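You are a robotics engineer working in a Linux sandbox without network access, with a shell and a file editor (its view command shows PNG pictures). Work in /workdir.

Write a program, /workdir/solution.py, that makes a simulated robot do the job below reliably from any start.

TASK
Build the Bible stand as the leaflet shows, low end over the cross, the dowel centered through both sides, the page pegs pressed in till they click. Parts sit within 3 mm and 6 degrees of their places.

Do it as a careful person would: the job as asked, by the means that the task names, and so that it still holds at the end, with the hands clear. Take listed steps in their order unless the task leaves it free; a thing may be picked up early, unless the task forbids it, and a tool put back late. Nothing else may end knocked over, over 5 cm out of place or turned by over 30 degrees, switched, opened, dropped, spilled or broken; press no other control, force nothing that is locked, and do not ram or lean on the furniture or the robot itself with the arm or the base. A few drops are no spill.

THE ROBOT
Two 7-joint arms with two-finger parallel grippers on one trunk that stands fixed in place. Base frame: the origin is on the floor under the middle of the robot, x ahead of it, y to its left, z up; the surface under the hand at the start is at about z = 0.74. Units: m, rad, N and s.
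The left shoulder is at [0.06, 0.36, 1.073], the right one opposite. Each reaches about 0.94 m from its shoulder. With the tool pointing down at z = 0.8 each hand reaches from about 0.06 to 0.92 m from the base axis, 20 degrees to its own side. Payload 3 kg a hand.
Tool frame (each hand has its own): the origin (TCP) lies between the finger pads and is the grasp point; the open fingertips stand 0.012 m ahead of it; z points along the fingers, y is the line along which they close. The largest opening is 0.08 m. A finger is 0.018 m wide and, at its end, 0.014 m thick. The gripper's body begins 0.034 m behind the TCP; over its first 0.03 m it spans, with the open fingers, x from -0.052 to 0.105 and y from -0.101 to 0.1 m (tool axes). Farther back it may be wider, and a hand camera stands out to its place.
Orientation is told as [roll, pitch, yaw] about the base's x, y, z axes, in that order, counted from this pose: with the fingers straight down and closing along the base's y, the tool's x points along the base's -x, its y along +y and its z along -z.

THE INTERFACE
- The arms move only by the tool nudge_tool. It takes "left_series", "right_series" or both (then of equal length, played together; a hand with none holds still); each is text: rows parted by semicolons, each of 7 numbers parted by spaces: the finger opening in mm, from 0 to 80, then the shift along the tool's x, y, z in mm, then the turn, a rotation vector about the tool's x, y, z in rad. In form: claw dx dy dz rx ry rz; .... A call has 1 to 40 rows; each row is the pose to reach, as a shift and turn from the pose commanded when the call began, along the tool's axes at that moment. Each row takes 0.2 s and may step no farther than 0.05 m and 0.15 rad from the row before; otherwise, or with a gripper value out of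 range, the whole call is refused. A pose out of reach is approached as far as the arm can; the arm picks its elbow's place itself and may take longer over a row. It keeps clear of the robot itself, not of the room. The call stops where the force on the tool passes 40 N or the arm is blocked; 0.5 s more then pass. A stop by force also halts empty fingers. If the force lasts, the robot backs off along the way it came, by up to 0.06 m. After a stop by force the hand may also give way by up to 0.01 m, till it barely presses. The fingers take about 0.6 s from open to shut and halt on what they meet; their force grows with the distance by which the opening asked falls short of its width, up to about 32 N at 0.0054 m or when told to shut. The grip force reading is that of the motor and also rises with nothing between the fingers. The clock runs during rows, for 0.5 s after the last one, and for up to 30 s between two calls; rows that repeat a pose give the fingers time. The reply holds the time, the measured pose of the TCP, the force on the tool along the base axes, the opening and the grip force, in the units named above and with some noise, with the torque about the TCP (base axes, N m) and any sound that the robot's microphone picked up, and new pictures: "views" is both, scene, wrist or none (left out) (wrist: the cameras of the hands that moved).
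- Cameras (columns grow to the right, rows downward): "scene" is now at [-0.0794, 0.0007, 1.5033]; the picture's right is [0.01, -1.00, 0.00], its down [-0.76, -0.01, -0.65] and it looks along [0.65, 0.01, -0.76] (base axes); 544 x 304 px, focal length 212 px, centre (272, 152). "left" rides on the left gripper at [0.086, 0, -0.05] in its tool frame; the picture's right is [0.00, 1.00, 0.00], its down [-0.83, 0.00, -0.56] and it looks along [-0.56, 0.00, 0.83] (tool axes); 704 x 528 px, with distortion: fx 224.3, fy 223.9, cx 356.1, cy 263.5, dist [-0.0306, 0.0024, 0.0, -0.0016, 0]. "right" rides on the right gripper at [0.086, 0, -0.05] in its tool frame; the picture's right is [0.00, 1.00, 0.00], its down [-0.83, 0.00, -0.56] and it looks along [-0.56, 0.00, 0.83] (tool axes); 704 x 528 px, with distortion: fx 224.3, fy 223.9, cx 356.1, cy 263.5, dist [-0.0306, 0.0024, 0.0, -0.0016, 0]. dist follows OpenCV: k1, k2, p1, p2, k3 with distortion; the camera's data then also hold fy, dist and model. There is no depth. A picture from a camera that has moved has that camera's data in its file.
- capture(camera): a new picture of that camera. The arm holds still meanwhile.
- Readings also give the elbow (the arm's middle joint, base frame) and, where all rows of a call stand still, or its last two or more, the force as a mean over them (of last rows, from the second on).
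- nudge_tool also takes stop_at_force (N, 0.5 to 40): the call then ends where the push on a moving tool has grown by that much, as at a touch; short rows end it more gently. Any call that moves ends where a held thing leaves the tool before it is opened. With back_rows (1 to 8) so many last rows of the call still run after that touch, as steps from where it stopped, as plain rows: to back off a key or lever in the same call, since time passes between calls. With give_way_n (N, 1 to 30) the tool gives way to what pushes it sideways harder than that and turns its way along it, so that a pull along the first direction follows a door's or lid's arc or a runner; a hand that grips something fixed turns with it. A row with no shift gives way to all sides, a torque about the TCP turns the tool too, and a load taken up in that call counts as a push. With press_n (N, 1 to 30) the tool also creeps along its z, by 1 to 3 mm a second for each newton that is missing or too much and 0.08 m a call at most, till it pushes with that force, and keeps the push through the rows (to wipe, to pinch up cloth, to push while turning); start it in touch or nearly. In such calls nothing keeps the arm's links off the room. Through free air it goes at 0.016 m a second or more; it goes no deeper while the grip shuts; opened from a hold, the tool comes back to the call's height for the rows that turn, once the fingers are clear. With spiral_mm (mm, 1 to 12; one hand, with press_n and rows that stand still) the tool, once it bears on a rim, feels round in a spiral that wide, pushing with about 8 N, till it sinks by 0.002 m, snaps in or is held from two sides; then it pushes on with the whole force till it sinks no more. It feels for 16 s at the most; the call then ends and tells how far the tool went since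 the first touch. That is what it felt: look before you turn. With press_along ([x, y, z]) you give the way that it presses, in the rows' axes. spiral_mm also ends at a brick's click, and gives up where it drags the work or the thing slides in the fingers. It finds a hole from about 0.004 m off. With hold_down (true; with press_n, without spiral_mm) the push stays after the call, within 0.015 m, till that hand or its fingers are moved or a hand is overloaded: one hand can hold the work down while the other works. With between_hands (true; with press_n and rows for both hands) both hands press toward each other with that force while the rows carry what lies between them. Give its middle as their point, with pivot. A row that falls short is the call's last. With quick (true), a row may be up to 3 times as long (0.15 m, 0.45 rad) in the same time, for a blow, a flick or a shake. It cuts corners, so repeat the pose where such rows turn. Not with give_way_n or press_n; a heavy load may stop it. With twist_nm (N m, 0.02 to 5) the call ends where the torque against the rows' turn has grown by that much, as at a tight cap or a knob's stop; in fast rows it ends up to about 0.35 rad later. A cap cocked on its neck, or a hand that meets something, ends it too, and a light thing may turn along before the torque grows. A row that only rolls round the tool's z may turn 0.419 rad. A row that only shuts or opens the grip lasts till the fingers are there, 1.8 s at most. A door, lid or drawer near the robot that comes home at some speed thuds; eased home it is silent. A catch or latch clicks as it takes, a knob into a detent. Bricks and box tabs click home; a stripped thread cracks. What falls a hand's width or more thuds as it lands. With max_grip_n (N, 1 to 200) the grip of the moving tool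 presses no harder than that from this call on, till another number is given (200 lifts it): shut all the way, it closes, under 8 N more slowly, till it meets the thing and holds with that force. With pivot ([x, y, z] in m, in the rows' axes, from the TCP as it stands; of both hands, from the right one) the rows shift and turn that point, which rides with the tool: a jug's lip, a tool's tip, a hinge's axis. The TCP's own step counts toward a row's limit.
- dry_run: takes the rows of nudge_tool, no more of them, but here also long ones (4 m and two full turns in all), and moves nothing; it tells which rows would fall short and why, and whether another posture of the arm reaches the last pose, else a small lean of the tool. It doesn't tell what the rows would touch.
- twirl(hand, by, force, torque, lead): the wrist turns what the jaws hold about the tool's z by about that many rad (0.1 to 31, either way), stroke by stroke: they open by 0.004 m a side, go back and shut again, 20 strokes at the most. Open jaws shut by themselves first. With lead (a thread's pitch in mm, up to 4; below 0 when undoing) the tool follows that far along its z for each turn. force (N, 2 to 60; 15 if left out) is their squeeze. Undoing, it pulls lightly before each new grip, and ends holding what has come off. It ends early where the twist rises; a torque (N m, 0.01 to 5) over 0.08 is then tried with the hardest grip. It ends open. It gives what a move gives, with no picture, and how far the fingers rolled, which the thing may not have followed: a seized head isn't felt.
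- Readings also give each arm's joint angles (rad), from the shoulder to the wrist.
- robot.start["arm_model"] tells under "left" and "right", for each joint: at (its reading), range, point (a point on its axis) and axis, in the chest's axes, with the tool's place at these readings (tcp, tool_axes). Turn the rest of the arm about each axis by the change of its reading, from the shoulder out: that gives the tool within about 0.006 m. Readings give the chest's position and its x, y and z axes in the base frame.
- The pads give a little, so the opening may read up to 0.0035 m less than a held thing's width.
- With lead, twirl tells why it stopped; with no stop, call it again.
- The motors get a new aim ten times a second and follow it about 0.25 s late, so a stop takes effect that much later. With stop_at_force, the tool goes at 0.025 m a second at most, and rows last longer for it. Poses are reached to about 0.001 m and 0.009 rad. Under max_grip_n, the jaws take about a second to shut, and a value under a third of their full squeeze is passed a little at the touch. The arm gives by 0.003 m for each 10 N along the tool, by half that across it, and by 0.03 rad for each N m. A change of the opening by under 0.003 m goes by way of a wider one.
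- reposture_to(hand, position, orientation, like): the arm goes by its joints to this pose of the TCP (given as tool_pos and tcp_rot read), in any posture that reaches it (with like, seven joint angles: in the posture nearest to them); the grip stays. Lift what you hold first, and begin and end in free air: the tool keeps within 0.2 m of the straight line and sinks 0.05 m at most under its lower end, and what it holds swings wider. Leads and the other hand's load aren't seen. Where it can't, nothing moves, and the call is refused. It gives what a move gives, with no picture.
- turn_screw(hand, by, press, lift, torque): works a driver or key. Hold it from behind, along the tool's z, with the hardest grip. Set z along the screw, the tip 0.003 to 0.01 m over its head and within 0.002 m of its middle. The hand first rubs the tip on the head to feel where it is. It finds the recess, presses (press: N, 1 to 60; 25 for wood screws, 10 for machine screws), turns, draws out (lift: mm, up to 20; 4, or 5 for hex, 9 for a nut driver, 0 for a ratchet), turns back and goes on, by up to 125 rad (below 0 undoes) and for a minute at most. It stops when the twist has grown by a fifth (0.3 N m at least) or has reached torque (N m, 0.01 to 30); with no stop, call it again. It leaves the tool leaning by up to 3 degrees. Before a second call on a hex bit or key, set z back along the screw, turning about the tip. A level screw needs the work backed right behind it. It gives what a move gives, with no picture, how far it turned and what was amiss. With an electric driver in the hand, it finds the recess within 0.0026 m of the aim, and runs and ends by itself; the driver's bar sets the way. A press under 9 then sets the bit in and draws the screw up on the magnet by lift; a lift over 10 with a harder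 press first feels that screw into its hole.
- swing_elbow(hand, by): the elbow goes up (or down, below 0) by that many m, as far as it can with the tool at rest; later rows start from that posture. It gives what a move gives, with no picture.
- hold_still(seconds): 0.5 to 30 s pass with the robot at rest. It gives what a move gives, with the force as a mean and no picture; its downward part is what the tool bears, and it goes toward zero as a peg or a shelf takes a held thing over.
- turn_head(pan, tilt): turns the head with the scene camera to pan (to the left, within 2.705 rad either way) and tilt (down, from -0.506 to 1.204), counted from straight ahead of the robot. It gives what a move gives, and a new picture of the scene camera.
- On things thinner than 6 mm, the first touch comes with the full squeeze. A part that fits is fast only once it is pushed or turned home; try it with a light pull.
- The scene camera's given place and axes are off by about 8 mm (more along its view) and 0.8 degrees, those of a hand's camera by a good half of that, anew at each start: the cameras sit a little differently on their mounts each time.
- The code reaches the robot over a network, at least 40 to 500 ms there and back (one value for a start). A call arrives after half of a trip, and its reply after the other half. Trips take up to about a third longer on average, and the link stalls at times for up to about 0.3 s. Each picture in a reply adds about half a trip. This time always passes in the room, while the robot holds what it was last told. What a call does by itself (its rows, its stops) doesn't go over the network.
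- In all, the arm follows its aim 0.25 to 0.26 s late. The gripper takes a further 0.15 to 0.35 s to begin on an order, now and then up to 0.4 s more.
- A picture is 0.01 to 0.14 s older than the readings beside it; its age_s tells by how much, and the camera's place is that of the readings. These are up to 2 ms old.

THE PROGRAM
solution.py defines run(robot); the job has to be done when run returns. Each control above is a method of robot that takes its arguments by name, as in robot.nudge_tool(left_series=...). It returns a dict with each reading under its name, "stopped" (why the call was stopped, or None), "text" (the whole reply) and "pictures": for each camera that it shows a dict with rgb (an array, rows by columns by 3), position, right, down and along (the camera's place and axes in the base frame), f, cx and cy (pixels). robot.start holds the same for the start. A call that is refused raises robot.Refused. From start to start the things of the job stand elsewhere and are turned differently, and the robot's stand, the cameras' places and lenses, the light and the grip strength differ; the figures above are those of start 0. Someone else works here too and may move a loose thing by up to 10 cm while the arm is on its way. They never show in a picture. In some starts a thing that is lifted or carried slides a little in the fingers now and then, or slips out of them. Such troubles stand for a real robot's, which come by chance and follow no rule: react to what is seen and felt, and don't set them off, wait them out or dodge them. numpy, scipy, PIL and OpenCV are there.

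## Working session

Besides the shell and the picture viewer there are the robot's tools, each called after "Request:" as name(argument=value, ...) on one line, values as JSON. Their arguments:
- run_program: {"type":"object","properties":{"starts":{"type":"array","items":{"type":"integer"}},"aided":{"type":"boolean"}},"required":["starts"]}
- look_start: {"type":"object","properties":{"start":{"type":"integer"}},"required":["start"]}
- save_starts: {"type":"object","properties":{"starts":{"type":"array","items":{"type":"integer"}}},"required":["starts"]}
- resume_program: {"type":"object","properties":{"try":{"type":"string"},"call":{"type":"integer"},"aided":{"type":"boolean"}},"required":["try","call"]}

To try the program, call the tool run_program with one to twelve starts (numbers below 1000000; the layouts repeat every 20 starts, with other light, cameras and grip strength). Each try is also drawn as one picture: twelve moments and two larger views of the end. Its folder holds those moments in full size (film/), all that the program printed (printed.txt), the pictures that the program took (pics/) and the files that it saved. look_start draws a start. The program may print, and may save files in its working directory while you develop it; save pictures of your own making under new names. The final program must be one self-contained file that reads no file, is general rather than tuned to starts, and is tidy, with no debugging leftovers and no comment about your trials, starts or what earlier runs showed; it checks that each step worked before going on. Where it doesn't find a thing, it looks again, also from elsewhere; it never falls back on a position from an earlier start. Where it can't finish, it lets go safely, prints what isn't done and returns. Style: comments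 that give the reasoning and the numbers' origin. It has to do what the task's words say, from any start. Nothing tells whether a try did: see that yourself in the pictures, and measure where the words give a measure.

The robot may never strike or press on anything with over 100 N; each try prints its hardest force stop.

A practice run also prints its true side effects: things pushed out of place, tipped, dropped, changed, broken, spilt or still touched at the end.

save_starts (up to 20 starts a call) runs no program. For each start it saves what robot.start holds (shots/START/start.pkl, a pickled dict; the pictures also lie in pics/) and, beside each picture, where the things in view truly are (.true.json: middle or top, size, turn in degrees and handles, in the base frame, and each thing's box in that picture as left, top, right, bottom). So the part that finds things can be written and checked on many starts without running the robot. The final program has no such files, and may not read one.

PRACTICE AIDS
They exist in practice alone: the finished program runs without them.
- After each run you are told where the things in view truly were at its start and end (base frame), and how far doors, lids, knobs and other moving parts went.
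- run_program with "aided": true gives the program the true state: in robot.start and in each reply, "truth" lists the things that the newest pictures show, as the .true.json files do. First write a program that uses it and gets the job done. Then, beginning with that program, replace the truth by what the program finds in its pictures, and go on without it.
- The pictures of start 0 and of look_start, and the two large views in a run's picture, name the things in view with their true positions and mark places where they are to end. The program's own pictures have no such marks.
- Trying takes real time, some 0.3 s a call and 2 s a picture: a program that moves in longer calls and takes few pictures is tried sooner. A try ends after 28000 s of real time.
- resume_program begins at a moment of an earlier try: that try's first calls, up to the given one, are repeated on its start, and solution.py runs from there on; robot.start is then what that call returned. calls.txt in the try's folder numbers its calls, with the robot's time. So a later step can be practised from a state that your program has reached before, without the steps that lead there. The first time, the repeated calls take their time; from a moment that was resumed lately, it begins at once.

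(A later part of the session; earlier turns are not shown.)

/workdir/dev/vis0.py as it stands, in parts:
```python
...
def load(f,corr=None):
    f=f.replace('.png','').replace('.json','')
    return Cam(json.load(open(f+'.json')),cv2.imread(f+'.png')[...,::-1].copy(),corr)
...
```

```bash
cd /workdir && cat src/f_task.py; cat dev/hook.py dev/x1.py dev/build.sh
```

```text
# --------------------------------------------------------------------------
# The job.
# --------------------------------------------------------------------------

HIGH = TABLE + 0.24     # a carried side clears another one in the holder when the tool is this high

# Where the left camera looks over the table from (x, y, z, yaw, elevation); mirrored for the right.
SURVEY = [(0.38, 0.26, 1.10, 0, 75), (0.48, 0.42, 1.02, -75, 55), (0.57, 0.24, 1.06, -90, 85),
          (0.31, 0.22, 1.00, -25, 52), (0.40, 0.04, 1.01, 0, 68), (0.54, -0.02, 1.03, 55, 62),
          (0.34, 0.12, 1.04, 35, 80)]


class Part:
    def __init__(self, shape, place):
        self.shape, self.pose = shape, place
        self.mounted = False

    def blocks(self):
        return placed(self.shape.blocks, self.pose)


def spread(x=0.0, y=0.0, z=0.0, rx=0.0, ry=0.0, rz=0.0):
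    """Standard deviations in mm and degrees, never under what a camera's calibration leaves."""
    return np.r_[np.maximum([x, y, z], 0.15) * MM, np.maximum([rx, ry, rz], 0.05) * DEG]


def level(T, height=None):
    """The pose with its tilt taken out."""
    return shift(T[0, 3], T[1, 3], T[2, 3] if height is None else height) @ turn(Z, heading(T[:3, 0]))


class Job:
    def __init__(self, robot):
        self.left, self.right = Arm(robot, "left"), Arm(robot, "right")
        self.parts = []

    def other(self, arm):
        return self.right if arm is self.left else self.left

    def look(self, arm):
        return arm.capture(self.other(arm))

    def park(self, arm):
        arm.travel(hand_pose((0.40, 0.42 * arm.sign, TABLE + 0.36)), HIGH)

    def look_at(self, arm, target, distance, yaw, elevation):
        way = apply(turn(Z, yaw), [np.cos(elevation), 0, -np.sin(elevation)])
        arm.travel(eye_pose(target - distance * way, yaw, elevation), HIGH - 0.04)
        return self.look(arm)

    def survey(self, arm):
        views = []
        for x, y, z, yaw, elevation in SURVEY:
            arm.move(eye_pose(np.array([x, y * arm.sign, z]), yaw * arm.sign * DEG, elevation * DEG))
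            views.append(self.look(arm))
        self.park(arm)
        return views

    def begin(self):
        self.park(self.left)
        self.park(self.right)
        views = []
        for arm in (self.left, self.right):
            own = self.survey(arm)
            arm.mount = calibrate(own)
            for view in own:
                view.eye = view.nominal @ arm.mount
            views += own
        self.find_all(views)

    def locate(self, group, views, deviations):
        """Fits parts, as one rigid body, to the views. The deviations are in the frame of the first."""
        frame = group[0].pose
        sights = []
        for part in group:
            others = [p.blocks() for p in self.parts if p is not part]
            others = np.concatenate(others + [[block(-2000, 2000, -2000, 2000, 0, TABLE / MM + 2)]])
            inside = inv(frame) @ part.pose
            sights += [Sight(view, part.shape, lambda x, inside=inside: frame @ twist(x) @ inside, others) for view in views]
        fit = Fit(sights, deviations)
        for part in group:
            part.pose = frame @ twist(fit.x) @ inv(frame) @ part.pose
        return fit

    def stand(self):
        return [self.plinth] + [part for part in self.parts if part.mounted]

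    def see_stand(self, views, far=3.0):
        return self.locate(self.stand(), views, spread(far, far, 0.2, rz=far / 3))

    def see_held(self, arm, views, deviations):
        fit = self.locate([arm.part], views, deviations)
        arm.grip = inv(arm.tool) @ arm.part.pose
        return fit

    def take(self, arm, part, grasp, opening, back, deviations):
        """`grasp()` gives the tool's pose for the part as it was last seen."""
        arm.opening = opening
        arm.travel(shift(z=0.07) @ grasp() @ shift(z=-back), HIGH)
        views = [self.look(arm)]
        self.locate([part], views, deviations)
        arm.move(grasp() @ shift(z=-back))
        views.append(self.look(arm))
        self.locate([part], views, deviations / 2)
        arm.settle(grasp() @ shift(z=-back), way=grasp()[:3, 2], tolerance=0.6 * MM)
        if arm.slide(grasp()[:3, 3] - arm.tool[:3, 3], 4 * MM, 4):
            raise Trouble("touched something")
        arm.settle(grasp(), way=grasp()[:3, 2], tolerance=0.5 * MM)
        arm.fingers(0)
        if arm.width < 3:
            raise Trouble("missed")
        self.hold(arm, part)
        arm.move(shift(z=0.03) @ arm.tool, pace=6 * MM)

    def hold(self, arm, part):
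        """The fingers bring the part's middle between them, and a flat part square to them."""
        grip = inv(arm.tool) @ part.pose
        if part.shape is DOWEL:
            axis = grip[:3, 2]
            centre = grip[:3, 3] - axis * (axis @ grip[:3, 3])
            square = swing(axis, axis * [1, 0, 1])
        elif part.shape is PEG:
            axis = grip[:3, 2]
            centre = grip[:3, 3] - axis * (axis @ grip[:3, 3])
            square = swing(axis, axis * [1, 0, 1])
        else:
            normal = grip[:3, 1]
            centre = normal * (normal @ grip[:3, 3])
            square = swing(normal, normal * [0, 1, 0])
        arm.part, arm.grip = part, square @ shift(*-centre) @ grip
        if part.shape in (DOWEL, PEG):
            arm.grip = shift(*centre * [1, 0, 1]) @ arm.grip
        part.pose = arm.tool @ arm.grip

    def release(self, arm, opening, back):
        arm.part = None
        arm.fingers(opening)
        arm.move(arm.tool @ shift(z=-back), pace=8 * MM)

    def lower_in(self, arm, seat, depth, tip, held_deviations):
        """Sets the held part down into its seat; `depth` is how far it engages."""
        part = arm.part

        def tool(lift):
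            return shift(z=lift) @ seat() @ inv(arm.grip)

        arm.travel(tool(depth + 0.05), HIGH)
        view = self.look(arm)
        self.see_stand([view], 5)
        self.see_held(arm, [view], held_deviations)
        for attempt in range(4):
            arm.move(tool(depth + 6 * MM), pace=15 * MM)
            view = self.look(arm)
            self.see_stand([view], 1.5)
            self.see_held(arm, [view], held_deviations / 3)
            arm.settle(tool(depth + 2 * MM), apply(arm.grip, tip))
            arm.slide(-Z * (arm.tool[2, 3] - tool(depth - 5 * MM)[2, 3]), 1 * MM, 3)
            if part.pose[2, 3] - seat()[2, 3] < depth - 3 * MM:
                break
            arm.move(shift(z=5 * MM) @ arm.tool)
        else:
            raise Trouble("does not go in")
        arm.slide(-Z * (arm.tool[2, 3] - tool(-4 * MM)[2, 3]), 1.5 * MM, 6)
        self.note("seated", arm, seat)

    def mount_side(self, side, y):
        arm = self.right
        self.take(arm, side, lambda: level(side.pose) @ hand_pose((8 * MM, 0, 66 * MM), pitch=-31 * DEG), 18, 0.04,
                  spread(4, 4, 0.3, 1, 0.3, 2))
        arm.move(raised(arm.tool, HIGH))
        seat = lambda: level(self.plinth.pose) @ shift(y=y * MM)
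        self.lower_in(arm, seat, TAB * MM, (0, 0, -TAB * MM), spread(2, 1, 2, 0.5, 2, 0.5))
        self.release(arm, 24, 0.04)
        side.pose, side.mounted = seat(), True

    def mount_bar(self, bar, x, depth):
        arm = self.left
        self.take(arm, bar, lambda: level(bar.pose) @ hand_pose((-8 * MM, 0, -depth * MM)), bar.shape.thickness + 10, 0.03,
                  spread(4, 4, 0.3, 1, 0.3, 2))
        arm.move(raised(arm.tool, HIGH - 0.04))
        top = slope_top(x) - NOTCH_DEPTH - LAP + bar.shape.height
        seat = lambda: level(self.plinth.pose) @ shift(x * MM, 0, top * MM) @ turn(Z, -90 * DEG)
        engage = NOTCH_DEPTH + 0.6 * 6
        self.lower_in(arm, seat, (engage + LAP) * MM, (0, 0, -bar.shape.height * MM), spread(2, 1, 2, 0.5, 2, 0.5))
        self.release(arm, bar.shape.thickness + 10, 0.03)
        bar.pose, bar.mounted = seat(), True

    def mount_dowel(self, dowel):
        arm, watcher = self.right, self.left

        def grasp(reach, tilt):
            axis = dowel.pose[:3, 2]
            pitch = -np.arcsin(axis[2]) - tilt
            return hand_pose(apply(dowel.pose, -reach * MM * Z), heading(axis), pitch) @ shift(z=-GROOVE)

        def seat(y):
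            return level(self.plinth.pose) @ shift(*(HOLE + y * Y) * MM) @ turn(X, -90 * DEG)

        def tool(y):
            """The dowel may roll, so only its axis is laid on the holes'."""
            axis, goal = apply(arm.grip, Z) - arm.grip[:3, 3], seat(y)
            axes = hand_pose((0, 0, 0), heading(goal[:3, 2]), -np.arctan2(axis[2], -axis[0]))
            axes = swing(apply(axes, axis), goal[:3, 2]) @ axes
            return shift(*goal[:3, 3] - apply(axes, arm.grip[:3, 3])) @ axes

        def see(far):
            views = [self.look(watcher), self.look(arm)]
            self.see_stand(views, far)
            self.see_held(arm, views, spread(far, far, far, far, far))

        def thread(y):
            """Into the side at y."""
            start = y - 4.5 - 90
            for attempt in range(4):
                arm.slide(tool(start - 5)[:3, 3] - arm.tool[:3, 3], 3 * MM, 2)
                see(1.0)
                arm.settle(tool(start - 2), apply(arm.grip, 90 * MM * Z), seat(0)[:3, 2])
                touched = arm.slide(seat(0)[:3, 2] * 9 * MM, 1 * MM, 1.5)
                see(1.0)
                self.note("threaded", arm, lambda: seat(start))
                if not touched:
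                    return
            raise Trouble("does not go in")

        self.take(arm, dowel, lambda: grasp(78, 0), 24, 0.03, spread(3, 3, 3, 2, 2))
        arm.travel(tool(-SLOT_Y - 110), HIGH - 0.04)
        self.look_at(watcher, apply(self.plinth.pose, np.array([36, -30, 33]) * MM), 0.33, heading(self.plinth.pose[:3, 0]) - 8 * DEG, 28 * DEG)
        see(3.0)
        thread(-SLOT_Y)
        for y in (-125, -95, -SLOT_Y):
            arm.slide(tool(y)[:3, 3] - arm.tool[:3, 3], 2 * MM, 2)
            see(1.0)
            self.note("on", arm, lambda: seat(y))
        arm.part = None
        arm.fingers(22)
        self.locate([dowel], [self.look(watcher), self.look(arm)], spread(1, 1, 1, 3, 3))
        arm.move(grasp(82, 27 * DEG))
        arm.settle(grasp(82, 27 * DEG), GROOVE * Z, way=dowel.pose[:3, 2])
        arm.fingers(0)
        self.hold(arm, dowel)
        see(1.0)
        thread(SLOT_Y)
        arm.part = None
        arm.fingers(22)
        way = seat(0)[:3, 2]
        pusher = lambda y: hand_pose(apply(seat(y), -90 * MM * Z), heading(way), -29 * DEG) @ shift(9 * MM, 0, -11.5 * MM)
        arm.move(pusher(-32))
        arm.fingers(0)
        views = [self.look(watcher), self.look(arm)]
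        self.see_stand(views, 1)
        self.locate([dowel], views, spread(1, 1, 2, 1, 1))
        arm.settle(pusher(-28), way=way)
        arm.slide(pusher(0)[:3, 3] - arm.tool[:3, 3], 1.5 * MM, 4)
        arm.move(pusher(-15))
        arm.opening = 60
        arm.move(shift(z=0.06) @ hand_pose(arm.tool[:3, 3], heading(way)))
        dowel.pose = seat(0)
        self.locate([dowel], [self.look(watcher), self.look(arm)], spread(1, 1, 3, 1, 1))
        print("dowel at", apply(inv(self.plinth.pose), dowel.pose[:3, 3]) * 1e3)
        dowel.mounted = True
        self.park(arm)

    def mount_peg(self, arm, peg, y):
        self.take(arm, peg, lambda: hand_pose(apply(peg.pose, 17 * MM * Z)), 30, 0.035, spread(3, 3, 0.3))
        top = slope_top(NOTCHES[0]) - NOTCH_DEPTH - LAP + LEDGE.height
        peg.pose = level(peg.pose)
        seat = lambda: level(self.plinth.pose) @ shift(NOTCHES[0] * MM, y * MM, top * MM)
        self.lower_in(arm, seat, PIN * MM, (0, 0, -PIN * MM), spread(1, 0.5, 1, 0.5, 3))
        for force in (6, 12, 18, 24):
            arm.slide(-3 * MM * Z - force * 0.3 * MM * Z, 0.5 * MM, force)
            self.note("pressed", arm, seat)
            self.look(arm)
        self.release(arm, 30, 0.04)
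        peg.pose, peg.mounted = seat(), True

# ======================= dev instrumentation =======================
import pickle, time, traceback
np.set_printoptions(suppress=True,linewidth=220,precision=2)
class Dev: n=0; truth={}; t=0; calls=0; save=True; verbose=True; tag=''
def _note_truth(r):
    tr=r.get('truth')
    if isinstance(tr,dict): tr=tr.get('things',[]) if 'things' in tr else [t for v in tr.values() for t in (v['things'] if isinstance(v,dict) else v)]
    Dev.last_truth=tr or getattr(Dev,'last_truth',[])
    for t in tr or []:
        if 'centre' in t: Dev.truth[(t['name'],tuple(t['centre']))]=t
class Spy:
    def __init__(s,r): s.r=r; s.start=r.start; s.Refused=r.Refused; _note_truth(r.start)
    def __getattr__(s,name):
        def f(**kw):
            r=getattr(s.r,name)(**kw); Dev.calls+=1; Dev.t=r.get('t',Dev.t); _note_truth(r)
            extra=[l for l in (r.get('text') or '').split('\n') if l and not l.startswith(('t:','left_','right_','chest','head','left joints','right joints'))]
            if name!='capture' and name!='dry_run' and extra: print('      #%d t=%.1f'%(Dev.calls,Dev.t),' | '.join(extra)[:330])
            return r
        return f
def _fmt(T): return '%s %s'%(T[:3,3]*1e3,np.degrees(Rotation.from_matrix(T[:3,:3]).as_euler('xyz')))
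def wrapm(cls,name,after=None,before=None):
    old=getattr(cls,name)
    def new(self,*a,**k):
        b=before(self,*a,**k) if before else None
        r=old(self,*a,**k)
        if after: after(self,r,b,*a,**k)
        return r
    setattr(cls,name,new)
def _settled(self,r,b,goal,tip=(0,0,0),*a,**k):
    print('    settle #%d calls=%d miss'%(Dev.calls,Dev.calls-b),(apply(self.tool,tip)-apply(goal,tip))*1e3,untwist(inv(goal)@self.tool)[3:]*1e3)
wrapm(Arm,'settle',_settled,lambda *a,**k:Dev.calls)
wrapm(Arm,'slide',lambda self,r,b,v,*a,**k:print('    slide #%d asked'%Dev.calls,np.array(v)*1e3,'went',(self.tool[:3,3]-b)*1e3,'stop',r,'F',self.force,'w %.1f'%self.width),lambda self,*a,**k:self.tool[:3,3].copy())
wrapm(Arm,'fingers',lambda self,r,b,o,*a,**k:print('    fingers #%d'%Dev.calls,o,'w %.1f'%self.width,'F',self.force))
def _captured(self,v,b,other):
    Dev.n+=1; v.n=Dev.n; v.hand=self.name
    if Dev.save:
        job=Dev.job
        d=dict(png=cv2.imencode('.png',v.rgb)[1],nominal=v.nominal,eye=v.eye,blockers=v.blockers,focal=v.focal,centre=v.centre,dist=v.dist,hand=self.name,
               tools={a.name:a.tool for a in (self,other)},widths={a.name:a.width for a in (self,other)},call=Dev.calls,truth=Dev.last_truth,
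               parts=[(p.shape.name,p.pose,p.mounted,[a.name for a in (self,other) if a.part is p]) for p in job.parts])
        pickle.dump(d,open('v_%03d.pkl'%Dev.n,'wb'))
wrapm(Arm,'capture',_captured)
def _located(self,fit,b,group,views,dev,*a,**k):
    ids=[v.n for v in views]
    print('  locate #%d %s+%d v%s sup %.2f n %d x'%(Dev.calls,group[0].shape.name,len(group)-1,ids if len(ids)<5 else 'many',fit.support,fit.count),fit.x[:3]*1e3,np.degrees(fit.x[3:6]),'sd',fit.error[:3]*1e3,'at',_fmt(group[0].pose))
wrapm(Job,'locate',_located)
def _note(self,what,arm,seat):
    print('  NOTE #%d'%Dev.calls,what,'part in seat frame',_fmt(inv(seat())@arm.part.pose),'F',arm.force)
Job.note=_note
_cal=calibrate
def calibrate(views):
    t=time.time(); T=_cal(views); print('calibrate',untwist(T)*1e3,'%.1fs'%(time.time()-t)); return T
def truth_pose(t):
    c=np.array(t['centre']); a=np.radians(t['yaw']); n=t['name']; half=lambda a:(a+np.pi/2)%np.pi-np.pi/2
    if n=='stand plinth': return PLINTH,shift(c[0],c[1],.762)@turn(Z,half(a+np.pi/2))
    if n=='sloped stand side': return SIDE,shift(c[0],c[1],.7585)@turn(Z,half(a+np.pi/2))
    if n=='notched rail': return RAIL,shift(c[0],c[1],t['foot_top_z'][1])@turn(Z,half(a))
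    if n=='book ledge': return LEDGE,shift(c[0],c[1],t['foot_top_z'][1])@turn(Z,half(a))
    if n=='long dowel': return DOWEL,shift(*c)@turn(Z,half(a+np.pi/2))@turn(X,-np.pi/2)
    if n=='page peg': return PEG,shift(c[0],c[1],.750)
def truth_find_all(self,views):
    self.parts=[Part(*truth_pose(t)) for t in Dev.truth.values() if truth_pose(t)]
    self.plinth=[p for p in self.parts if p.shape is PLINTH][0]
    for p in self.parts: self.locate([p],views,spread(1.5,1.5,1.5,.3,.3,.7))
    self.plinth.pose=level(self.plinth.pose)
def of(job,shape): return [p for p in job.parts if p.shape is shape and not p.mounted]
Job.find_all=truth_find_all
CAL0={'left':[3.4,-4.3,-5.9,-0.6,-1.3,7.3],'right':[0.6,-1.1,-6.7,-9.2,0.6,0.0]}
def quick_begin(job):
    views=[]
    for a in (job.left,job.right): job.park(a)
    for a in (job.left,job.right):
        a.mount=twist(np.array(CAL0[a.name])*1e-3)
        for x,y,z,yaw,e in SURVEY[:1]+SURVEY[4:5]:
            a.move(eye_pose(np.array([x,y*a.sign,z]),yaw*a.sign*DEG,e*DEG)); views.append(job.look(a))
        job.park(a)
    job.find_all(views)
def retry(job,arm,part,f):
    for k in range(3):
        p0=part.pose.copy()
        try: return f()
        except Trouble as e:
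            print('TROUBLE',e)
            if 'slipped' not in str(e): raise
            arm.opening=60; arm.move(raised(arm.tool,HIGH)); job.look(arm); print([t for t in Dev.last_truth if part.shape.name in t['name']])
            c=[truth_pose(t)[1] for t in Dev.last_truth if truth_pose(t) and truth_pose(t)[0] is part.shape]
            part.pose=min(c,key=lambda T:apart(T,part.pose)[0])
def run(robot):
    job=Dev.job=Job(Spy(robot))
    try:
        quick_begin(job)
        for side,y in zip(sorted(of(job,SIDE),key=lambda p:-p.pose[1,3]),(65,-65)):
            print('== side',y); retry(job,job.right,side,lambda:job.mount_side(side,y))
        print('== dowel'); d=of(job,DOWEL)[0]; retry(job,job.right,d,lambda:job.mount_dowel(d))
        for bar,x in zip(sorted(of(job,RAIL),key=lambda p:p.pose[1,3]),NOTCHES[1:]):
            print('== rail',x); retry(job,job.left,bar,lambda:job.mount_bar(bar,x,5))
        print('== ledge'); l=of(job,LEDGE)[0]; retry(job,job.left,l,lambda:job.mount_bar(l,NOTCHES[0],4))
        for peg,y in zip(of(job,PEG),(40,-40)):
            print('== peg',y); retry(job,job.left,peg,lambda:job.mount_peg(job.left,peg,y))
        job.park(job.left)
    except Exception: traceback.print_exc(file=__import__('sys').stdout)
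#!/bin/bash
cd /workdir; cat src/[a-z]_*.py "$@" > solution.py; python3 -m py_compile solution.py && wc -l solution.py
```

```bash
cd /workdir && cat dev/dv.py dev/sv.py dev/t7.py; ls shots/0 shots/0/pics; python3 -c "
import json
d=json.load(open('shots/0/pics/000_scene.true.json'))
print(json.dumps(d)[:6000])"
```

```text
import sys,glob,pickle,json
sys.path.insert(0,'/workdir/dev')
from vis0 import save,mont,rectify
for f in sorted(glob.glob('/workdir/src/[a-y]_*.py')): exec(compile(open(f).read(),f,'exec'))
np.set_printoptions(suppress=True,linewidth=200,precision=2)
M0={'left':twist(np.array([3.4,-4.3,-5.9,-0.6,-1.3,7.3])*1e-3),'right':twist(np.array([0.6,-1.1,-6.7,-9.2,0.6,0.0])*1e-3)}
def toolT(st,h): return pose(st[h+'_tool_pos'],Rotation.from_euler('xyz',st[h+'_tcp_rot']).as_matrix())@DOWN
def givenT(d):
    u,_,vt=np.linalg.svd(np.array([d['right'],d['down'],d['along']]).T); return pose(d['position'],u@vt)
def oldsnaps(run,mode='given'):
    out=[]
    for f in sorted(glob.glob(run+'/snap_*.pkl')):
        r=pickle.load(open(f,'rb')); (h,d),=r['pictures'].items(); st=r['state']
        bl=np.concatenate([placed(np.delete(hand_blocks(st[k+'_gripper_width']*1000),[3,4] if k==h else [],0),toolT(st,k)) for k in ('left','right')])
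        v=View(d,givenT(d),np.eye(4),bl); v.st=st; v.hand=h; v.off=v.nominal[:3,3]-(toolT(st,h)@LENS)[:3,3]; v.tag=f[-20:]
        out.append(v)
    for v in out:
        v.nominal=shift(*-np.mean([u.off for u in out if u.hand==v.hand],0))@v.nominal; v.eye=v.nominal@M0[v.hand]
    return out
def draw(fit,sc=3,pad=25,only=None):
    ims={}; k=0; box={}
    for s in fit.sights:
        n=len(s.uv); v=s.view
        if id(v) not in ims: ims[id(v)]=cv2.resize((255*(np.clip(v.image,0,255)/255)**.75).astype(np.uint8),None,fx=sc,fy=sc,interpolation=cv2.INTER_CUBIC); box[id(v)]=[]
        im=ims[id(v)]; box[id(v)]+=list(s.uv)
        for uv,w in zip(s.uv,fit.weight[k:k+n] if hasattr(fit,'weight') else np.zeros(n)):
            cv2.circle(im,tuple(np.rint(((uv+.5)*sc-.5)*16).astype(int)),20,(0,255,0) if w>.4 else (255,0,255),-1,cv2.LINE_AA,4)
        k+=n
    out=[]
    for i,im in ims.items():
        if not box[i]: continue
        b=np.array(box[i]); lo=np.maximum(b.min(0)-pad,0).astype(int)*sc; hi=(b.max(0)+pad).astype(int)*sc
        out.append(im[lo[1]:hi[1],lo[0]:hi[0]][::-1,::-1])
    return out
def label_offsets(f,shape=None,bysign=False,minw=3):
    rows={}; k=0
    for s in f.sights:
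        n=len(s.uv)
        if shape is None or s.shape is shape:
            M=inv(s.eye(f.x))@s.place(f.x); uv=s.view.pixels(apply(M,s.point))
            J=np.array([((s.view.pixels(apply(M,s.point+1e-4*e))-uv)*s.normal).sum(1)*10 for e in np.eye(3)]).T
            q=f.quality[k:k+n]*np.exp(-.5*(f.place[k:k+n]/1.5)**2); i=q.argmax(1); r=np.arange(n)
            for l,j,m,w,p in zip(s.label,J,f.place[k:k+n][r,i],q[r,i],s.point):
                rows.setdefault(str(l)+(('+' if p[1]>0 else '-') if bysign else ''),[]).append((j,m,w,p))
        k+=n
    for l,v in rows.items():
        J=np.array([a[0] for a in v]); m=np.array([a[1] for a in v]); w0=w=np.array([a[2] for a in v])
        if w.sum()<minw: continue
        for _ in range(5):
            H=(J.T*w)@J+np.eye(3)*1.0; d=np.linalg.solve(H,J.T@(w*m)); w=w0*np.exp(-.5*((m-J@d)/.7)**2)
        print('  %-12s n=%4d w=%.2f at'%(l,len(v),w0.mean()),np.mean([a[3] for a in v],0)*1e3,'off',d,'sd',np.sqrt(np.diag(np.linalg.inv(H))))
def loadv(f,mount=None):
    d=pickle.load(open(f,'rb')); rgb=cv2.imdecode(d['png'],1)
    v=View(dict(rgb=rgb,f=d['focal'][0],fy=d['focal'][1],cx=d['centre'][0]+.5,cy=d['centre'][1]+.5,dist=d['dist']),d['nominal'],inv(d['nominal'])@d['eye'] if mount is None else mount[d['hand']],d['blockers'])
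    v.d=d; v.hand=d['hand']; v.n=int(f[-7:-4]); return v
def rundir(r): return r if '/' in str(r) else glob.glob('/workdir/runs/%03d_*'%int(r))[0]
def views(run,ids=None,mount=None):
    run=rundir(run)
    return [loadv(f,mount) for f in (sorted(glob.glob(run+'/v_*.pkl')) if ids is None else [run+'/v_%03d.pkl'%i for i in ids])]
SH={s.name:s for s in (PLINTH,SIDE,RAIL,LEDGE,DOWEL,PEG)}
def vparts(v):
    out=[]
    for n,T,m,h in v.d['parts']:
        p=Part(SH[n],T); p.mounted=m; p.held=h; out.append(p)
    return out
def bright(rgb,g=.7): return (255*(rgb/255.)**g).astype(np.uint8)
def overlay(v,parts=None,sc=2):
    im=cv2.resize(bright(v.rgb),None,fx=sc,fy=sc,interpolation=cv2.INTER_CUBIC); parts=vparts(v) if parts is None else parts
    for p in parts:
        s=Sight(v,p.shape,lambda x:p.pose,np.concatenate([np.zeros((0,6,4))]+[q.blocks() for q in parts if q is not p])); s.measure(np.zeros(1),2)
        for uv in s.uv: cv2.circle(im,tuple(np.rint(((uv+.5)*sc-.5)*16).astype(int)),12,(0,255,255),-1,cv2.LINE_AA,4)
    return im[::-1,::-1]
def rect(v,T,xr,yr,s=12,grid=5,g=.5):
    xs=np.arange(xr[0]*s,xr[1]*s)/s; ys=np.arange(yr[1]*s,yr[0]*s,-1)/s
    P=apply(T,np.stack(np.broadcast_arrays(xs[None,:],ys[:,None],0),-1)*MM)
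    im=bright(cv2.remap(v.rgb,v.project(P).astype(np.float32),None,cv2.INTER_CUBIC),g); ov=im.copy()
    for x in range(int(np.ceil(xr[0]/grid))*grid,int(xr[1]),grid):
        X_=int((x-xr[0])*s); cv2.line(ov,(X_,0),(X_,im.shape[0]),(0,255,255),1); [cv2.putText(k,str(x),(X_+2,12),0,0.4,(255,0,0),1) for k in (im,ov)]
    for y in range(int(np.ceil(yr[0]/grid))*grid,int(yr[1]),grid):
        Y_=int((yr[1]-y)*s); cv2.line(ov,(0,Y_),(im.shape[1],Y_),(0,255,255),1); [cv2.putText(k,str(y),(2,Y_-2),0,0.4,(255,0,0),1) for k in (im,ov)]
    return cv2.addWeighted(im,.75,ov,.25,0)
def crop(v,x0,y0,x1,y1,sc,ov=False):
    im=overlay(v,sc=sc) if ov else cv2.resize(bright(v.rgb,.6)[::-1,::-1],None,fx=sc,fy=sc,interpolation=cv2.INTER_CUBIC)
    return im[int(y0*sc):int(y1*sc),int(x0*sc):int(x1*sc)]
# sv.py run id,id,... [cols] [scale] [o]
from dv import *
a=sys.argv; V=views(a[1],[int(i) for i in a[2].split(',')]); cols=int(a[3]) if len(a)>3 else 3; sc=float(a[4]) if len(a)>4 else 1
mont([overlay(v,sc=sc) for v in V],cols,'/workdir/dev/a.png') if len(a)>5 else mont([bright(v.rgb)[::-1,::-1] for v in V],cols,'/workdir/dev/a.png',sc)
from dv import *
import collections
A=oldsnaps('runs/005_start0'); B=oldsnaps('runs/004_start0')[:6]; C=views(7,range(1,17),M0)
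P={'plinth':Part(PLINTH,shift(.636,-.0072,.7605)@turn(Z,.87*DEG)),'s1':Part(SIDE,shift(.5532,-.158,.7572)@turn(Z,13.55*DEG)),'s2':Part(SIDE,shift(.5623,-.195,.7572)@turn(Z,13.6*DEG)),
 'r1':Part(RAIL,shift(.6018,.1897,.7747)@turn(Z,-1.36*DEG)),'r2':Part(RAIL,shift(.6026,.2237,.7747)@turn(Z,-1.33*DEG)),'r3':Part(RAIL,shift(.6034,.2577,.7747)@turn(Z,-1.33*DEG)),
 'l':Part(LEDGE,shift(.6042,.2917,.7987)@turn(Z,-1.33*DEG)),'d':Part(DOWEL,shift(.4975,.0744,.7565)@turn(Z,.86*DEG)@turn(X,-np.pi/2))}
floor=[[block(-2000,2000,-2000,2000,0,742)]]
def edges_abs(part,V,maxd=.26,group=lambda l,p:l+('+' if p[1]>0 else '-'),reach=3):
    rows=collections.defaultdict(list); oth=np.concatenate([q.blocks() for q in P.values() if q is not part]+floor)
    for v in V:
        s=Sight(v,part.shape,lambda x:part.pose@shift(*x),oth); r,st,br=s.measure(np.zeros(3),reach)
        if not len(r): continue
        pl,q=find_peaks(st,br); q=q*np.exp(-.5*(pl/2.0)**2); i=q.argmax(1); k=np.arange(len(r))
        d=np.linalg.norm(apply(part.pose,s.point)-v.eye[:3,3],axis=1)
        for l,p,j,m,w,dd in zip(s.label,s.point,r*1e-3,pl[k,i],q[k,i],d):
            if dd<maxd: rows[group(str(l),p)].append((j,m,w,p))
    for l in sorted(rows):
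        v=rows[l]; J,m,w0,p=map(np.array,zip(*v)); w=w0
        if w.sum()<6: continue
        for _ in range(8):
            H=(J.T*w)@J+np.eye(3)*.5; d=np.linalg.solve(H,J.T@(w*m)); w=w0*np.exp(-.5*((m-J@d)/.6)**2)
        print('  %-12s n=%4d w=%.2f'%(l,len(v),w.mean()),'model',p.mean(0)*1e3,'off',d,'sd',np.sqrt(np.diag(np.linalg.inv(H))))
if __name__=='__main__':
    print('plinth'); edges_abs(P['plinth'],A+B+C)
shots/0:
pics
start.pkl

shots/0/pics:
000_left.json
000_left.png
000_left.true.json
000_right.json
000_right.png
000_right.true.json
000_scene.json
000_scene.png
000_scene.true.json
{"time_s": 0.0, "things": [{"name": "stand plinth", "centre": [0.636, -0.007, 0.751], "size": [0.2, 0.16, 0.022], "yaw": -89.0, "tilt": 0, "foot_top_z": [0.74, 0.762], "box": [251, 127, 294, 154]}, {"name": "sloped stand side", "centre": [0.553, -0.158, 0.815], "size": [0.009, 0.15, 0.14], "yaw": -76.0, "tilt": 0, "foot_top_z": [0.745, 0.884], "box": [299, 120, 313, 164]}, {"name": "sloped stand side", "centre": [0.562, -0.195, 0.815], "size": [0.009, 0.15, 0.14], "yaw": -76.0, "tilt": 0, "foot_top_z": [0.745, 0.884], "box": [307, 119, 321, 163]}, {"name": "notched rail", "centre": [0.602, 0.19, 0.76], "size": [0.2, 0.009, 0.03], "yaw": -1.0, "tilt": 0, "foot_top_z": [0.745, 0.775], "box": [226, 128, 235, 163]}, {"name": "notched rail", "centre": [0.603, 0.224, 0.76], "size": [0.2, 0.009, 0.03], "yaw": -1.0, "tilt": 0, "foot_top_z": [0.745, 0.775], "box": [218, 128, 228, 163]}, {"name": "notched rail", "centre": [0.603, 0.258, 0.76], "size": [0.2, 0.009, 0.03], "yaw": -1.0, "tilt": 0, "foot_top_z": [0.745, 0.775], "box": [211, 128, 222, 163]}, {"name": "book ledge", "centre": [0.604, 0.292, 0.772], "size": [0.2, 0.012, 0.054], "yaw": -1.0, "tilt": 0, "foot_top_z": [0.745, 0.799],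 "box": [201, 124, 215, 163]}, {"name": "long dowel", "centre": [0.497, 0.074, 0.757], "size": [0.18, 0.01, 0.01], "yaw": -89.0, "tilt": 0, "foot_top_z": [0.752, 0.762], "box": [234, 161, 274, 164]}, {"name": "page peg", "centre": [0.437, 0.0, 0.757], "size": [0.012, 0.012, 0.035], "yaw": -53.0, "tilt": 0, "foot_top_z": [0.74, 0.775]}, {"name": "page peg", "centre": [0.442, 0.129, 0.757], "size": [0.012, 0.012, 0.035], "yaw": 55.0, "tilt": 0, "foot_top_z": [0.74, 0.775]}, {"name": "side holder", "centre": [0.558, -0.177, 0.748], "size": [0.11, 0.07, 0.017], "yaw": 14.0, "tilt": 0, "foot_top_z": [0.74, 0.757], "box": [298, 144, 317, 164]}, {"name": "orange highlighter barrel", "centre": [0.565, -0.383, 0.783], "size": [0.022, 0.022, 0.086], "yaw": -78.0, "tilt": 0, "foot_top_z": [0.74, 0.826], "box": [350, 138, 360, 154]}, {"name": "green highlighter barrel", "centre": [0.507, -0.383, 0.783], "size": [0.022, 0.022, 0.086], "yaw": -99.0, "tilt": 0, "foot_top_z": [0.74, 0.826], "box": [353, 148, 364, 164]}, {"name": "rail holder", "centre": [0.603, 0.241, 0.746], "size": [0.1, 0.134, 0.013], "yaw": -1.0, "tilt": 0, "foot_top_z": [0.74, 0.753], "box": [209, 138, 236, 155]}, {"name": "purple highlighter barrel", "centre": [0.623, -0.383, 0.783], "size": [0.022, 0.022, 0.086], "yaw": -84.0, "tilt": 0, "foot_top_z": [0.74, 0.826], "box": [347, 129, 357, 145]}, {"name": "blue highlighter barrel", "centre": [0.681, -0.383, 0.783], "size": [0.022, 0.022, 0.086], "yaw": -87.0, "tilt": 0, "foot_top_z": [0.74, 0.826], "box": [344, 121, 353, 136]}]}
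```

View /workdir/start0/pics/000_scene.png

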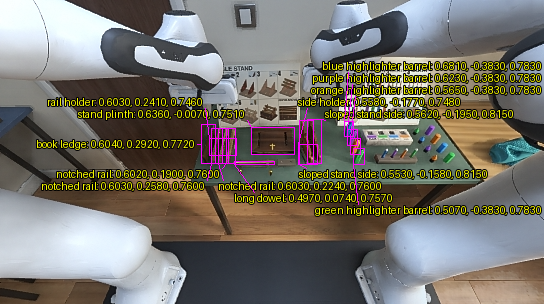

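```bash
cd /workdir && cat dev/vis0.py | head -60; ls runs/009_start0 runs/009_start0/film runs/007_start0; tail -60 runs/009_start0/printed.txt | cut -c1-260
```

```text
import numpy as np, cv2, json, glob
from scipy.spatial.transform import Rotation as Rot
from scipy.optimize import least_squares
class Cam:
    def __init__(s,d,rgb,corr=None):
        s.rgb=rgb; s.d=d
        R=np.array([d['right'],d['down'],d['along']],float).T
        u,_,vt=np.linalg.svd(R); s.R0=u@vt; s.p0=np.array(d['position'],float)
        s.fx=d['f']; s.fy=d.get('fy',d['f']); s.cx=d['cx']; s.cy=d['cy']; s.dist=np.array(d.get('dist',[0]*5),float)
        s.set(np.zeros(6) if corr is None else corr)
    def set(s,c):
        s.p=s.p0+s.R0@c[:3]; s.R=s.R0@Rot.from_rotvec(c[3:6]).as_matrix()
    def proj(s,P):
        q=(np.asarray(P,float)-s.p)@s.R; z=np.maximum(q[...,2],1e-3); x=q[...,0]/z; y=q[...,1]/z
        k1,k2,p1,p2,k3=s.dist; r2=x*x+y*y; g=1+r2*(k1+r2*(k2+r2*k3))
        return np.stack([s.fx*(x*g+2*p1*x*y+p2*(r2+2*x*x))+s.cx,s.fy*(y*g+p1*(r2+2*y*y)+2*p2*x*y)+s.cy],-1)
    def ray(s,uv):
        uv=np.asarray(uv,float); xd=(uv[...,0]-s.cx)/s.fx; yd=(uv[...,1]-s.cy)/s.fy; x,y=xd.copy(),yd.copy()
        k1,k2,p1,p2,k3=s.dist
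        for _ in range(12):
            r2=x*x+y*y; g=1+r2*(k1+r2*(k2+r2*k3))
            x,y=(xd-2*p1*x*y-p2*(r2+2*x*x))/g,(yd-p1*(r2+2*y*y)-2*p2*x*y)/g
        d=np.stack([x,y,np.ones_like(x)],-1)@s.R.T
        return d/np.linalg.norm(d,axis=-1,keepdims=True)
def load(f,corr=None):
    f=f.replace('.png','').replace('.json','')
    return Cam(json.load(open(f+'.json')),cv2.imread(f+'.png')[...,::-1].copy(),corr)
def rectify(c,o,ex,ey,xr,yr,s=6,grid=10):
    xs=np.arange(xr[0]*s,xr[1]*s)/s; ys=np.arange(yr[1]*s,yr[0]*s,-1)/s
    P=np.array(o)+xs[None,:,None]*1e-3*np.array(ex)+ys[:,None,None]*1e-3*np.array(ey)
    uv=c.proj(P).astype(np.float32)
    im=cv2.remap(c.rgb,uv[...,0],uv[...,1],cv2.INTER_CUBIC)
    im=(255*(im/255.)**0.7).astype(np.uint8)
    if grid:
        ov=im.copy()
        for x in range(int(np.ceil(xr[0]/grid))*grid,int(xr[1]),grid):
            X=int((x-xr[0])*s); cv2.line(ov,(X,0),(X,im.shape[0]),(0,255,255),1); cv2.putText(im,str(x),(X+2,12),0,0.4,(255,255,0),1);cv2.putText(ov,str(x),(X+2,12),0,0.4,(255,255,0),1)
        for y in range(int(np.ceil(yr[0]/grid))*grid,int(yr[1]),grid):
            Y=int((yr[1]-y)*s); cv2.line(ov,(0,Y),(im.shape[1],Y),(0,255,255),1); cv2.putText(im,str(y),(2,Y-2),0,0.4,(255,255,0),1);cv2.putText(ov,str(y),(2,Y-2),0,0.4,(255,255,0),1)
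        im=cv2.addWeighted(im,0.7,ov,0.3,0)
    return im
def save(f,im): cv2.imwrite(f,np.ascontiguousarray(im[...,::-1]))
def sift_cal(cams,verbose=True):
    sift=cv2.SIFT_create(contrastThreshold=0.02,enable_precise_upscale=True)
    F=[]
    for c in cams:
        m=np.full(c.rgb.shape[:2],255,np.uint8); m[430:]=0; m[325:,130:280]=0; m[325:,420:570]=0
        k,d=sift.detectAndCompute(cv2.cvtColor(c.rgb,cv2.COLOR_RGB2GRAY),m); F.append((np.array([a.pt for a in k]),d))
    M=[]
    for i in range(len(cams)):
        for j in range(i):
            ms=cv2.BFMatcher().knnMatch(F[i][1],F[j][1],k=2)
            g=[(a.queryIdx,a.trainIdx) for a,b in ms if a.distance<0.75*b.distance]
            if len(g)>5 and np.linalg.norm(cams[i].p-cams[j].p)>0.02:
                g=np.array(g); M.append([i,j,F[i][0][g[:,0]],F[j][0][g[:,1]]])
    def res(c,split=False):
        for k in cams:k.set(c)
        out=[]
        for i,j,a,b in M:
            ra,rb=cams[i].ray(a),cams[j].ray(b); t=cams[i].p-cams[j].p
runs/007_start0:
calls.txt
film
film.png
pics
printed.txt
solution.py
v_001.pkl
v_002.pkl
v_003.pkl
v_004.pkl
v_005.pkl
v_006.pkl
v_007.pkl
v_008.pkl
v_009.pkl
v_010.pkl
v_011.pkl
v_012.pkl
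v_013.pkl
v_014.pkl
v_015.pkl
v_016.pkl
v_017.pkl
v_018.pkl
v_019.pkl
v_020.pkl
v_021.pkl
v_022.pkl
v_023.pkl
v_024.pkl

runs/009_start0:
calls.txt
film
film.png
pics
printed.txt
solution.py
v_001.pkl
v_002.pkl
v_003.pkl
v_004.pkl
v_005.pkl
v_006.pkl
v_007.pkl
v_008.pkl
v_009.pkl
v_010.pkl
v_011.pkl
v_012.pkl
v_013.pkl
v_014.pkl

runs/009_start0/film:
00_0s.png
01_11s.png
02_25s.png
03_31s.png
04_42s.png
05_53s.png
06_66s.png
07_78s.png
08_89s.png
09_94s.png
10_109s.png
11_115s.png
  locate #12 dowel+0 v[1, 2, 3, 4] sup 0.71 n 540 x [0.93 1.75 0.38] [0.22 0.15 0.  ] sd [0.18 0.43 0.24] at [497.92  74.39 755.25] [-89.78   0.     0.85]
  locate #12 peg+0 v[1, 2, 3, 4] sup 0.80 n 167 x [-0.42  0.55 -0.51] [-0.    0.02 -0.  ] sd [0.16 0.21 0.45] at [436.58   0.55 749.49] [-0.    0.02 -0.  ]
  locate #12 peg+0 v[1, 2, 3, 4] sup 0.80 n 186 x [ 0.59  0.07 -0.48] [ 0.02 -0.01 -0.  ] sd [0.15 0.25 0.41] at [442.59 129.07 749.52] [ 0.02 -0.01 -0.  ]
== side 65
  locate #14 side+0 v[5] sup 0.73 n 222 x [ 0.9  -1.07 -0.16] [-0.59 -0.29 -0.36] sd [0.29 0.52 0.2 ] at [ 554.26 -158.82  757.06] [-0.53 -0.31 13.16]
  locate #16 side+0 v[5, 6] sup 0.65 n 430 x [ 0.24  0.34 -0.02] [ 0.33 -0.17  0.29] sd [0.15 0.28 0.1 ] at [ 554.41 -158.43  757.04] [-0.2  -0.48 13.45]
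    settle #19 calls=3 miss [ 0.24 -0.34 -0.13] [2.91 0.05 1.51]
    slide #20 asked [ 19.79   5.13 -34.16] went [ 18.8   5.2 -35. ] stop False F [ 0.09 -0.31 -0.19] w 17.7
    settle #23 calls=3 miss [-0.59  0.07 -0.04] [2.91 0.05 1.51]
    fingers #24 0 w 8.7 F [0.05 0.26 0.24]
  locate #28 plinth+0 v[7] sup 0.75 n 299 x [ 0.84 -0.93 -0.22] [ 0.04  0.07 -0.25] sd [0.09 0.1  0.1 ] at [636.63  -8.11 760.27] [0.03 0.07 0.69]
  locate #28 side+0 v[7] sup 0.65 n 138 x [-0.   -0.07  0.44] [ 0.12 -0.12  0.01] sd [0.09 0.25 0.1 ] at [634.78  58.29 824.04] [ 0.12 -0.2   0.99]
  locate #30 plinth+0 v[8] sup 0.86 n 318 x [ 0.11 -0.06  0.14] [0.01 0.03 0.16] sd [0.08 0.09 0.07] at [636.75  -8.17 760.41] [0.05 0.1  0.84]
  locate #30 side+0 v[8] sup 0.38 n 144 x [-0.14 -0.14 -1.06] [ 0.09  0.22 -0.04] sd [0.23 0.15 0.11] at [635.61  57.03 778.49] [0.21 0.14 0.38]
    settle #31 calls=1 miss [-0.07  0.06  1.1 ] [1.39 4.43 1.09]
    slide #32 asked [-0.   -0.   -8.06] went [ 0.   0.2 -8.2] stop False F [ 1.45  0.52 -0.16] w 8.7
      #33 t=61.6 stopped in row 6 (right hand): the force on the tool changed by as much as was asked; the commanded pose now lies on the row's line, as far along as the tool got
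    slide #33 asked [ -0.    -0.   -12.36] went [ 0.2 -0.2 -2.5] stop True F [0.6 0.2 0.1] w 8.7
  NOTE #33 seated part in seat frame [0.32 0.07 5.88] [-0.04  0.14 -0.15] F [0.6 0.2 0.1]
    fingers #34 24 w 23.6 F [-0.1  -0.08 -0.05]
== side -65
  locate #37 side+0 v[9] sup 0.73 n 233 x [ 0.73  0.29 -0.1 ] [ 0.17 -0.3   0.12] sd [0.3  0.43 0.21] at [ 563.06 -194.5   757.12] [ 0.25 -0.35 13.8 ]
  locate #39 side+0 v[9, 10] sup 0.69 n 453 x [ 0.13 -0.18  0.04] [-0.08  0.03 -0.06] sd [0.14 0.26 0.1 ] at [ 563.23 -194.64  757.16] [ 0.17 -0.31 13.74]
    settle #40 calls=1 miss [-0.29 -0.06 -0.15] [ 3.32 -1.95 -2.79]
    slide #41 asked [ 20.3    4.96 -34.14] went [ 20.8   3.9 -35. ] stop False F [-0.27  0.14 -0.21] w 17.7
    settle #43 calls=2 miss [0.6  0.04 0.14] [ 3.32 -1.95 -2.79]
    fingers #44 0 w 9.1 F [0.05 0.05 0.15]
  locate #48 plinth+1 v[11] sup 0.68 n 447 x [-0.31  1.45  0.49] [0.01 0.02 0.06] sd [0.07 0.07 0.07] at [636.42  -6.73 760.91] [0.06 0.12 0.9 ]
  locate #48 side+0 v[11] sup 0.67 n 138 x [-0.37  0.18  0.49] [0.16 0.36 0.08] sd [0.09 0.25 0.09] at [637.87 -74.33 824.41] [0.36 0.45 0.88]
  locate #50 plinth+1 v[12] sup 0.64 n 438 x [-0.05  0.07  0.17] [0.04 0.05 0.01] sd [0.08 0.06 0.05] at [636.37  -6.66 761.08] [0.1  0.17 0.91]
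  locate #50 side+0 v[12] sup 0.61 n 138 x [ 0.17  0.09 -0.4 ] [-0.05 -0.55  0.01] sd [0.09 0.14 0.1 ] at [636.5  -71.13 781.45] [-0.13 -0.5   0.86]
    settle #52 calls=2 miss [ 0.23 -0.32 -0.28] [ 1.87 -2.74 -1.16]
    slide #53 asked [-0.   -0.   -6.75] went [ 0.   0.1 -7.9] stop False F [ 0.08 -0.13 -0.54] w 9.1
      #54 t=98.8 stopped in row 9 (right hand): the force on the tool changed by as much as was asked; the commanded pose now lies on the row's line, as far along as the tool got
    slide #54 asked [ -0.    -0.   -11.35] went [-0.1 -0.4 -7.4] stop True F [-0.3 -0.6 -0.4] w 9.1
  NOTE #54 seated part in seat frame [ 0.62 -0.7  -0.15] [-0.22 -0.62 -0.06] F [-0.3 -0.6 -0.4]
    fingers #55 24 w 24.0 F [-0.09 -0.03  0.02]
== dowel
  locate #58 dowel+0 v[13] sup 0.71 n 136 x [-0.51  2.88  3.02] [ 1.   -0.02  0.  ] sd [0.12 1.78 1.36] at [497.37  77.42 752.38] [-88.78   0.     0.87]
  locate #60 dowel+0 v[13, 14] sup 0.69 n 271 x [0.23 0.12 0.1 ] [-0.01  0.02  0.  ] sd [0.07 0.73 0.59] at [497.59  77.53 752.26] [-88.79   0.     0.85]
    settle #61 calls=1 miss [ 0.45  0.26 -0.01] [-2.95  4.14  2.57]
      #62 t=115.3 stopped in row 9 (right hand): the force on the tool changed by as much as was asked; the commanded pose now lies on the row's line, as far along as the tool got
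    slide #62 asked [ -0.46   0.37 -29.99] went [  0.    0.5 -27. ] stop True F [-0.5 -0.8 -0.1] w 24.0
TROUBLE touched something
Traceback (most recent call last):
  File "solution.py", line 977, in run
    print('== dowel'); d=of(job,DOWEL)[0]; retry(job,job.right,d,lambda:job.mount_dowel(d))
                                           ~~~~~^^^^^^^^^^^^^^^^^^^^^^^^^^^^^^^^^^^^^^^^^^^
  File "solution.py", line 964, in retry
    try: return f()
                ~^^
  File "solution.py", line 977, in <lambda>
    print('== dowel'); d=of(job,DOWEL)[0]; retry(job,job.right,d,lambda:job.mount_dowel(d))
                                                                        ~~~~~~~~~~~~~~~^^^
  File "solution.py", line 833, in mount_dowel
    self.take(arm, dowel, lambda: grasp(78, 0), 24, 0.03, spread(3, 3, 3, 2, 2))
    ~~~~~~~~~^^^^^^^^^^^^^^^^^^^^^^^^^^^^^^^^^^^^^^^^^^^^^^^^^^^^^^^^^^^^^^^^^^^
  File "solution.py", line 715, in take
    raise Trouble("touched something")
<run_path>.Trouble: touched something
```

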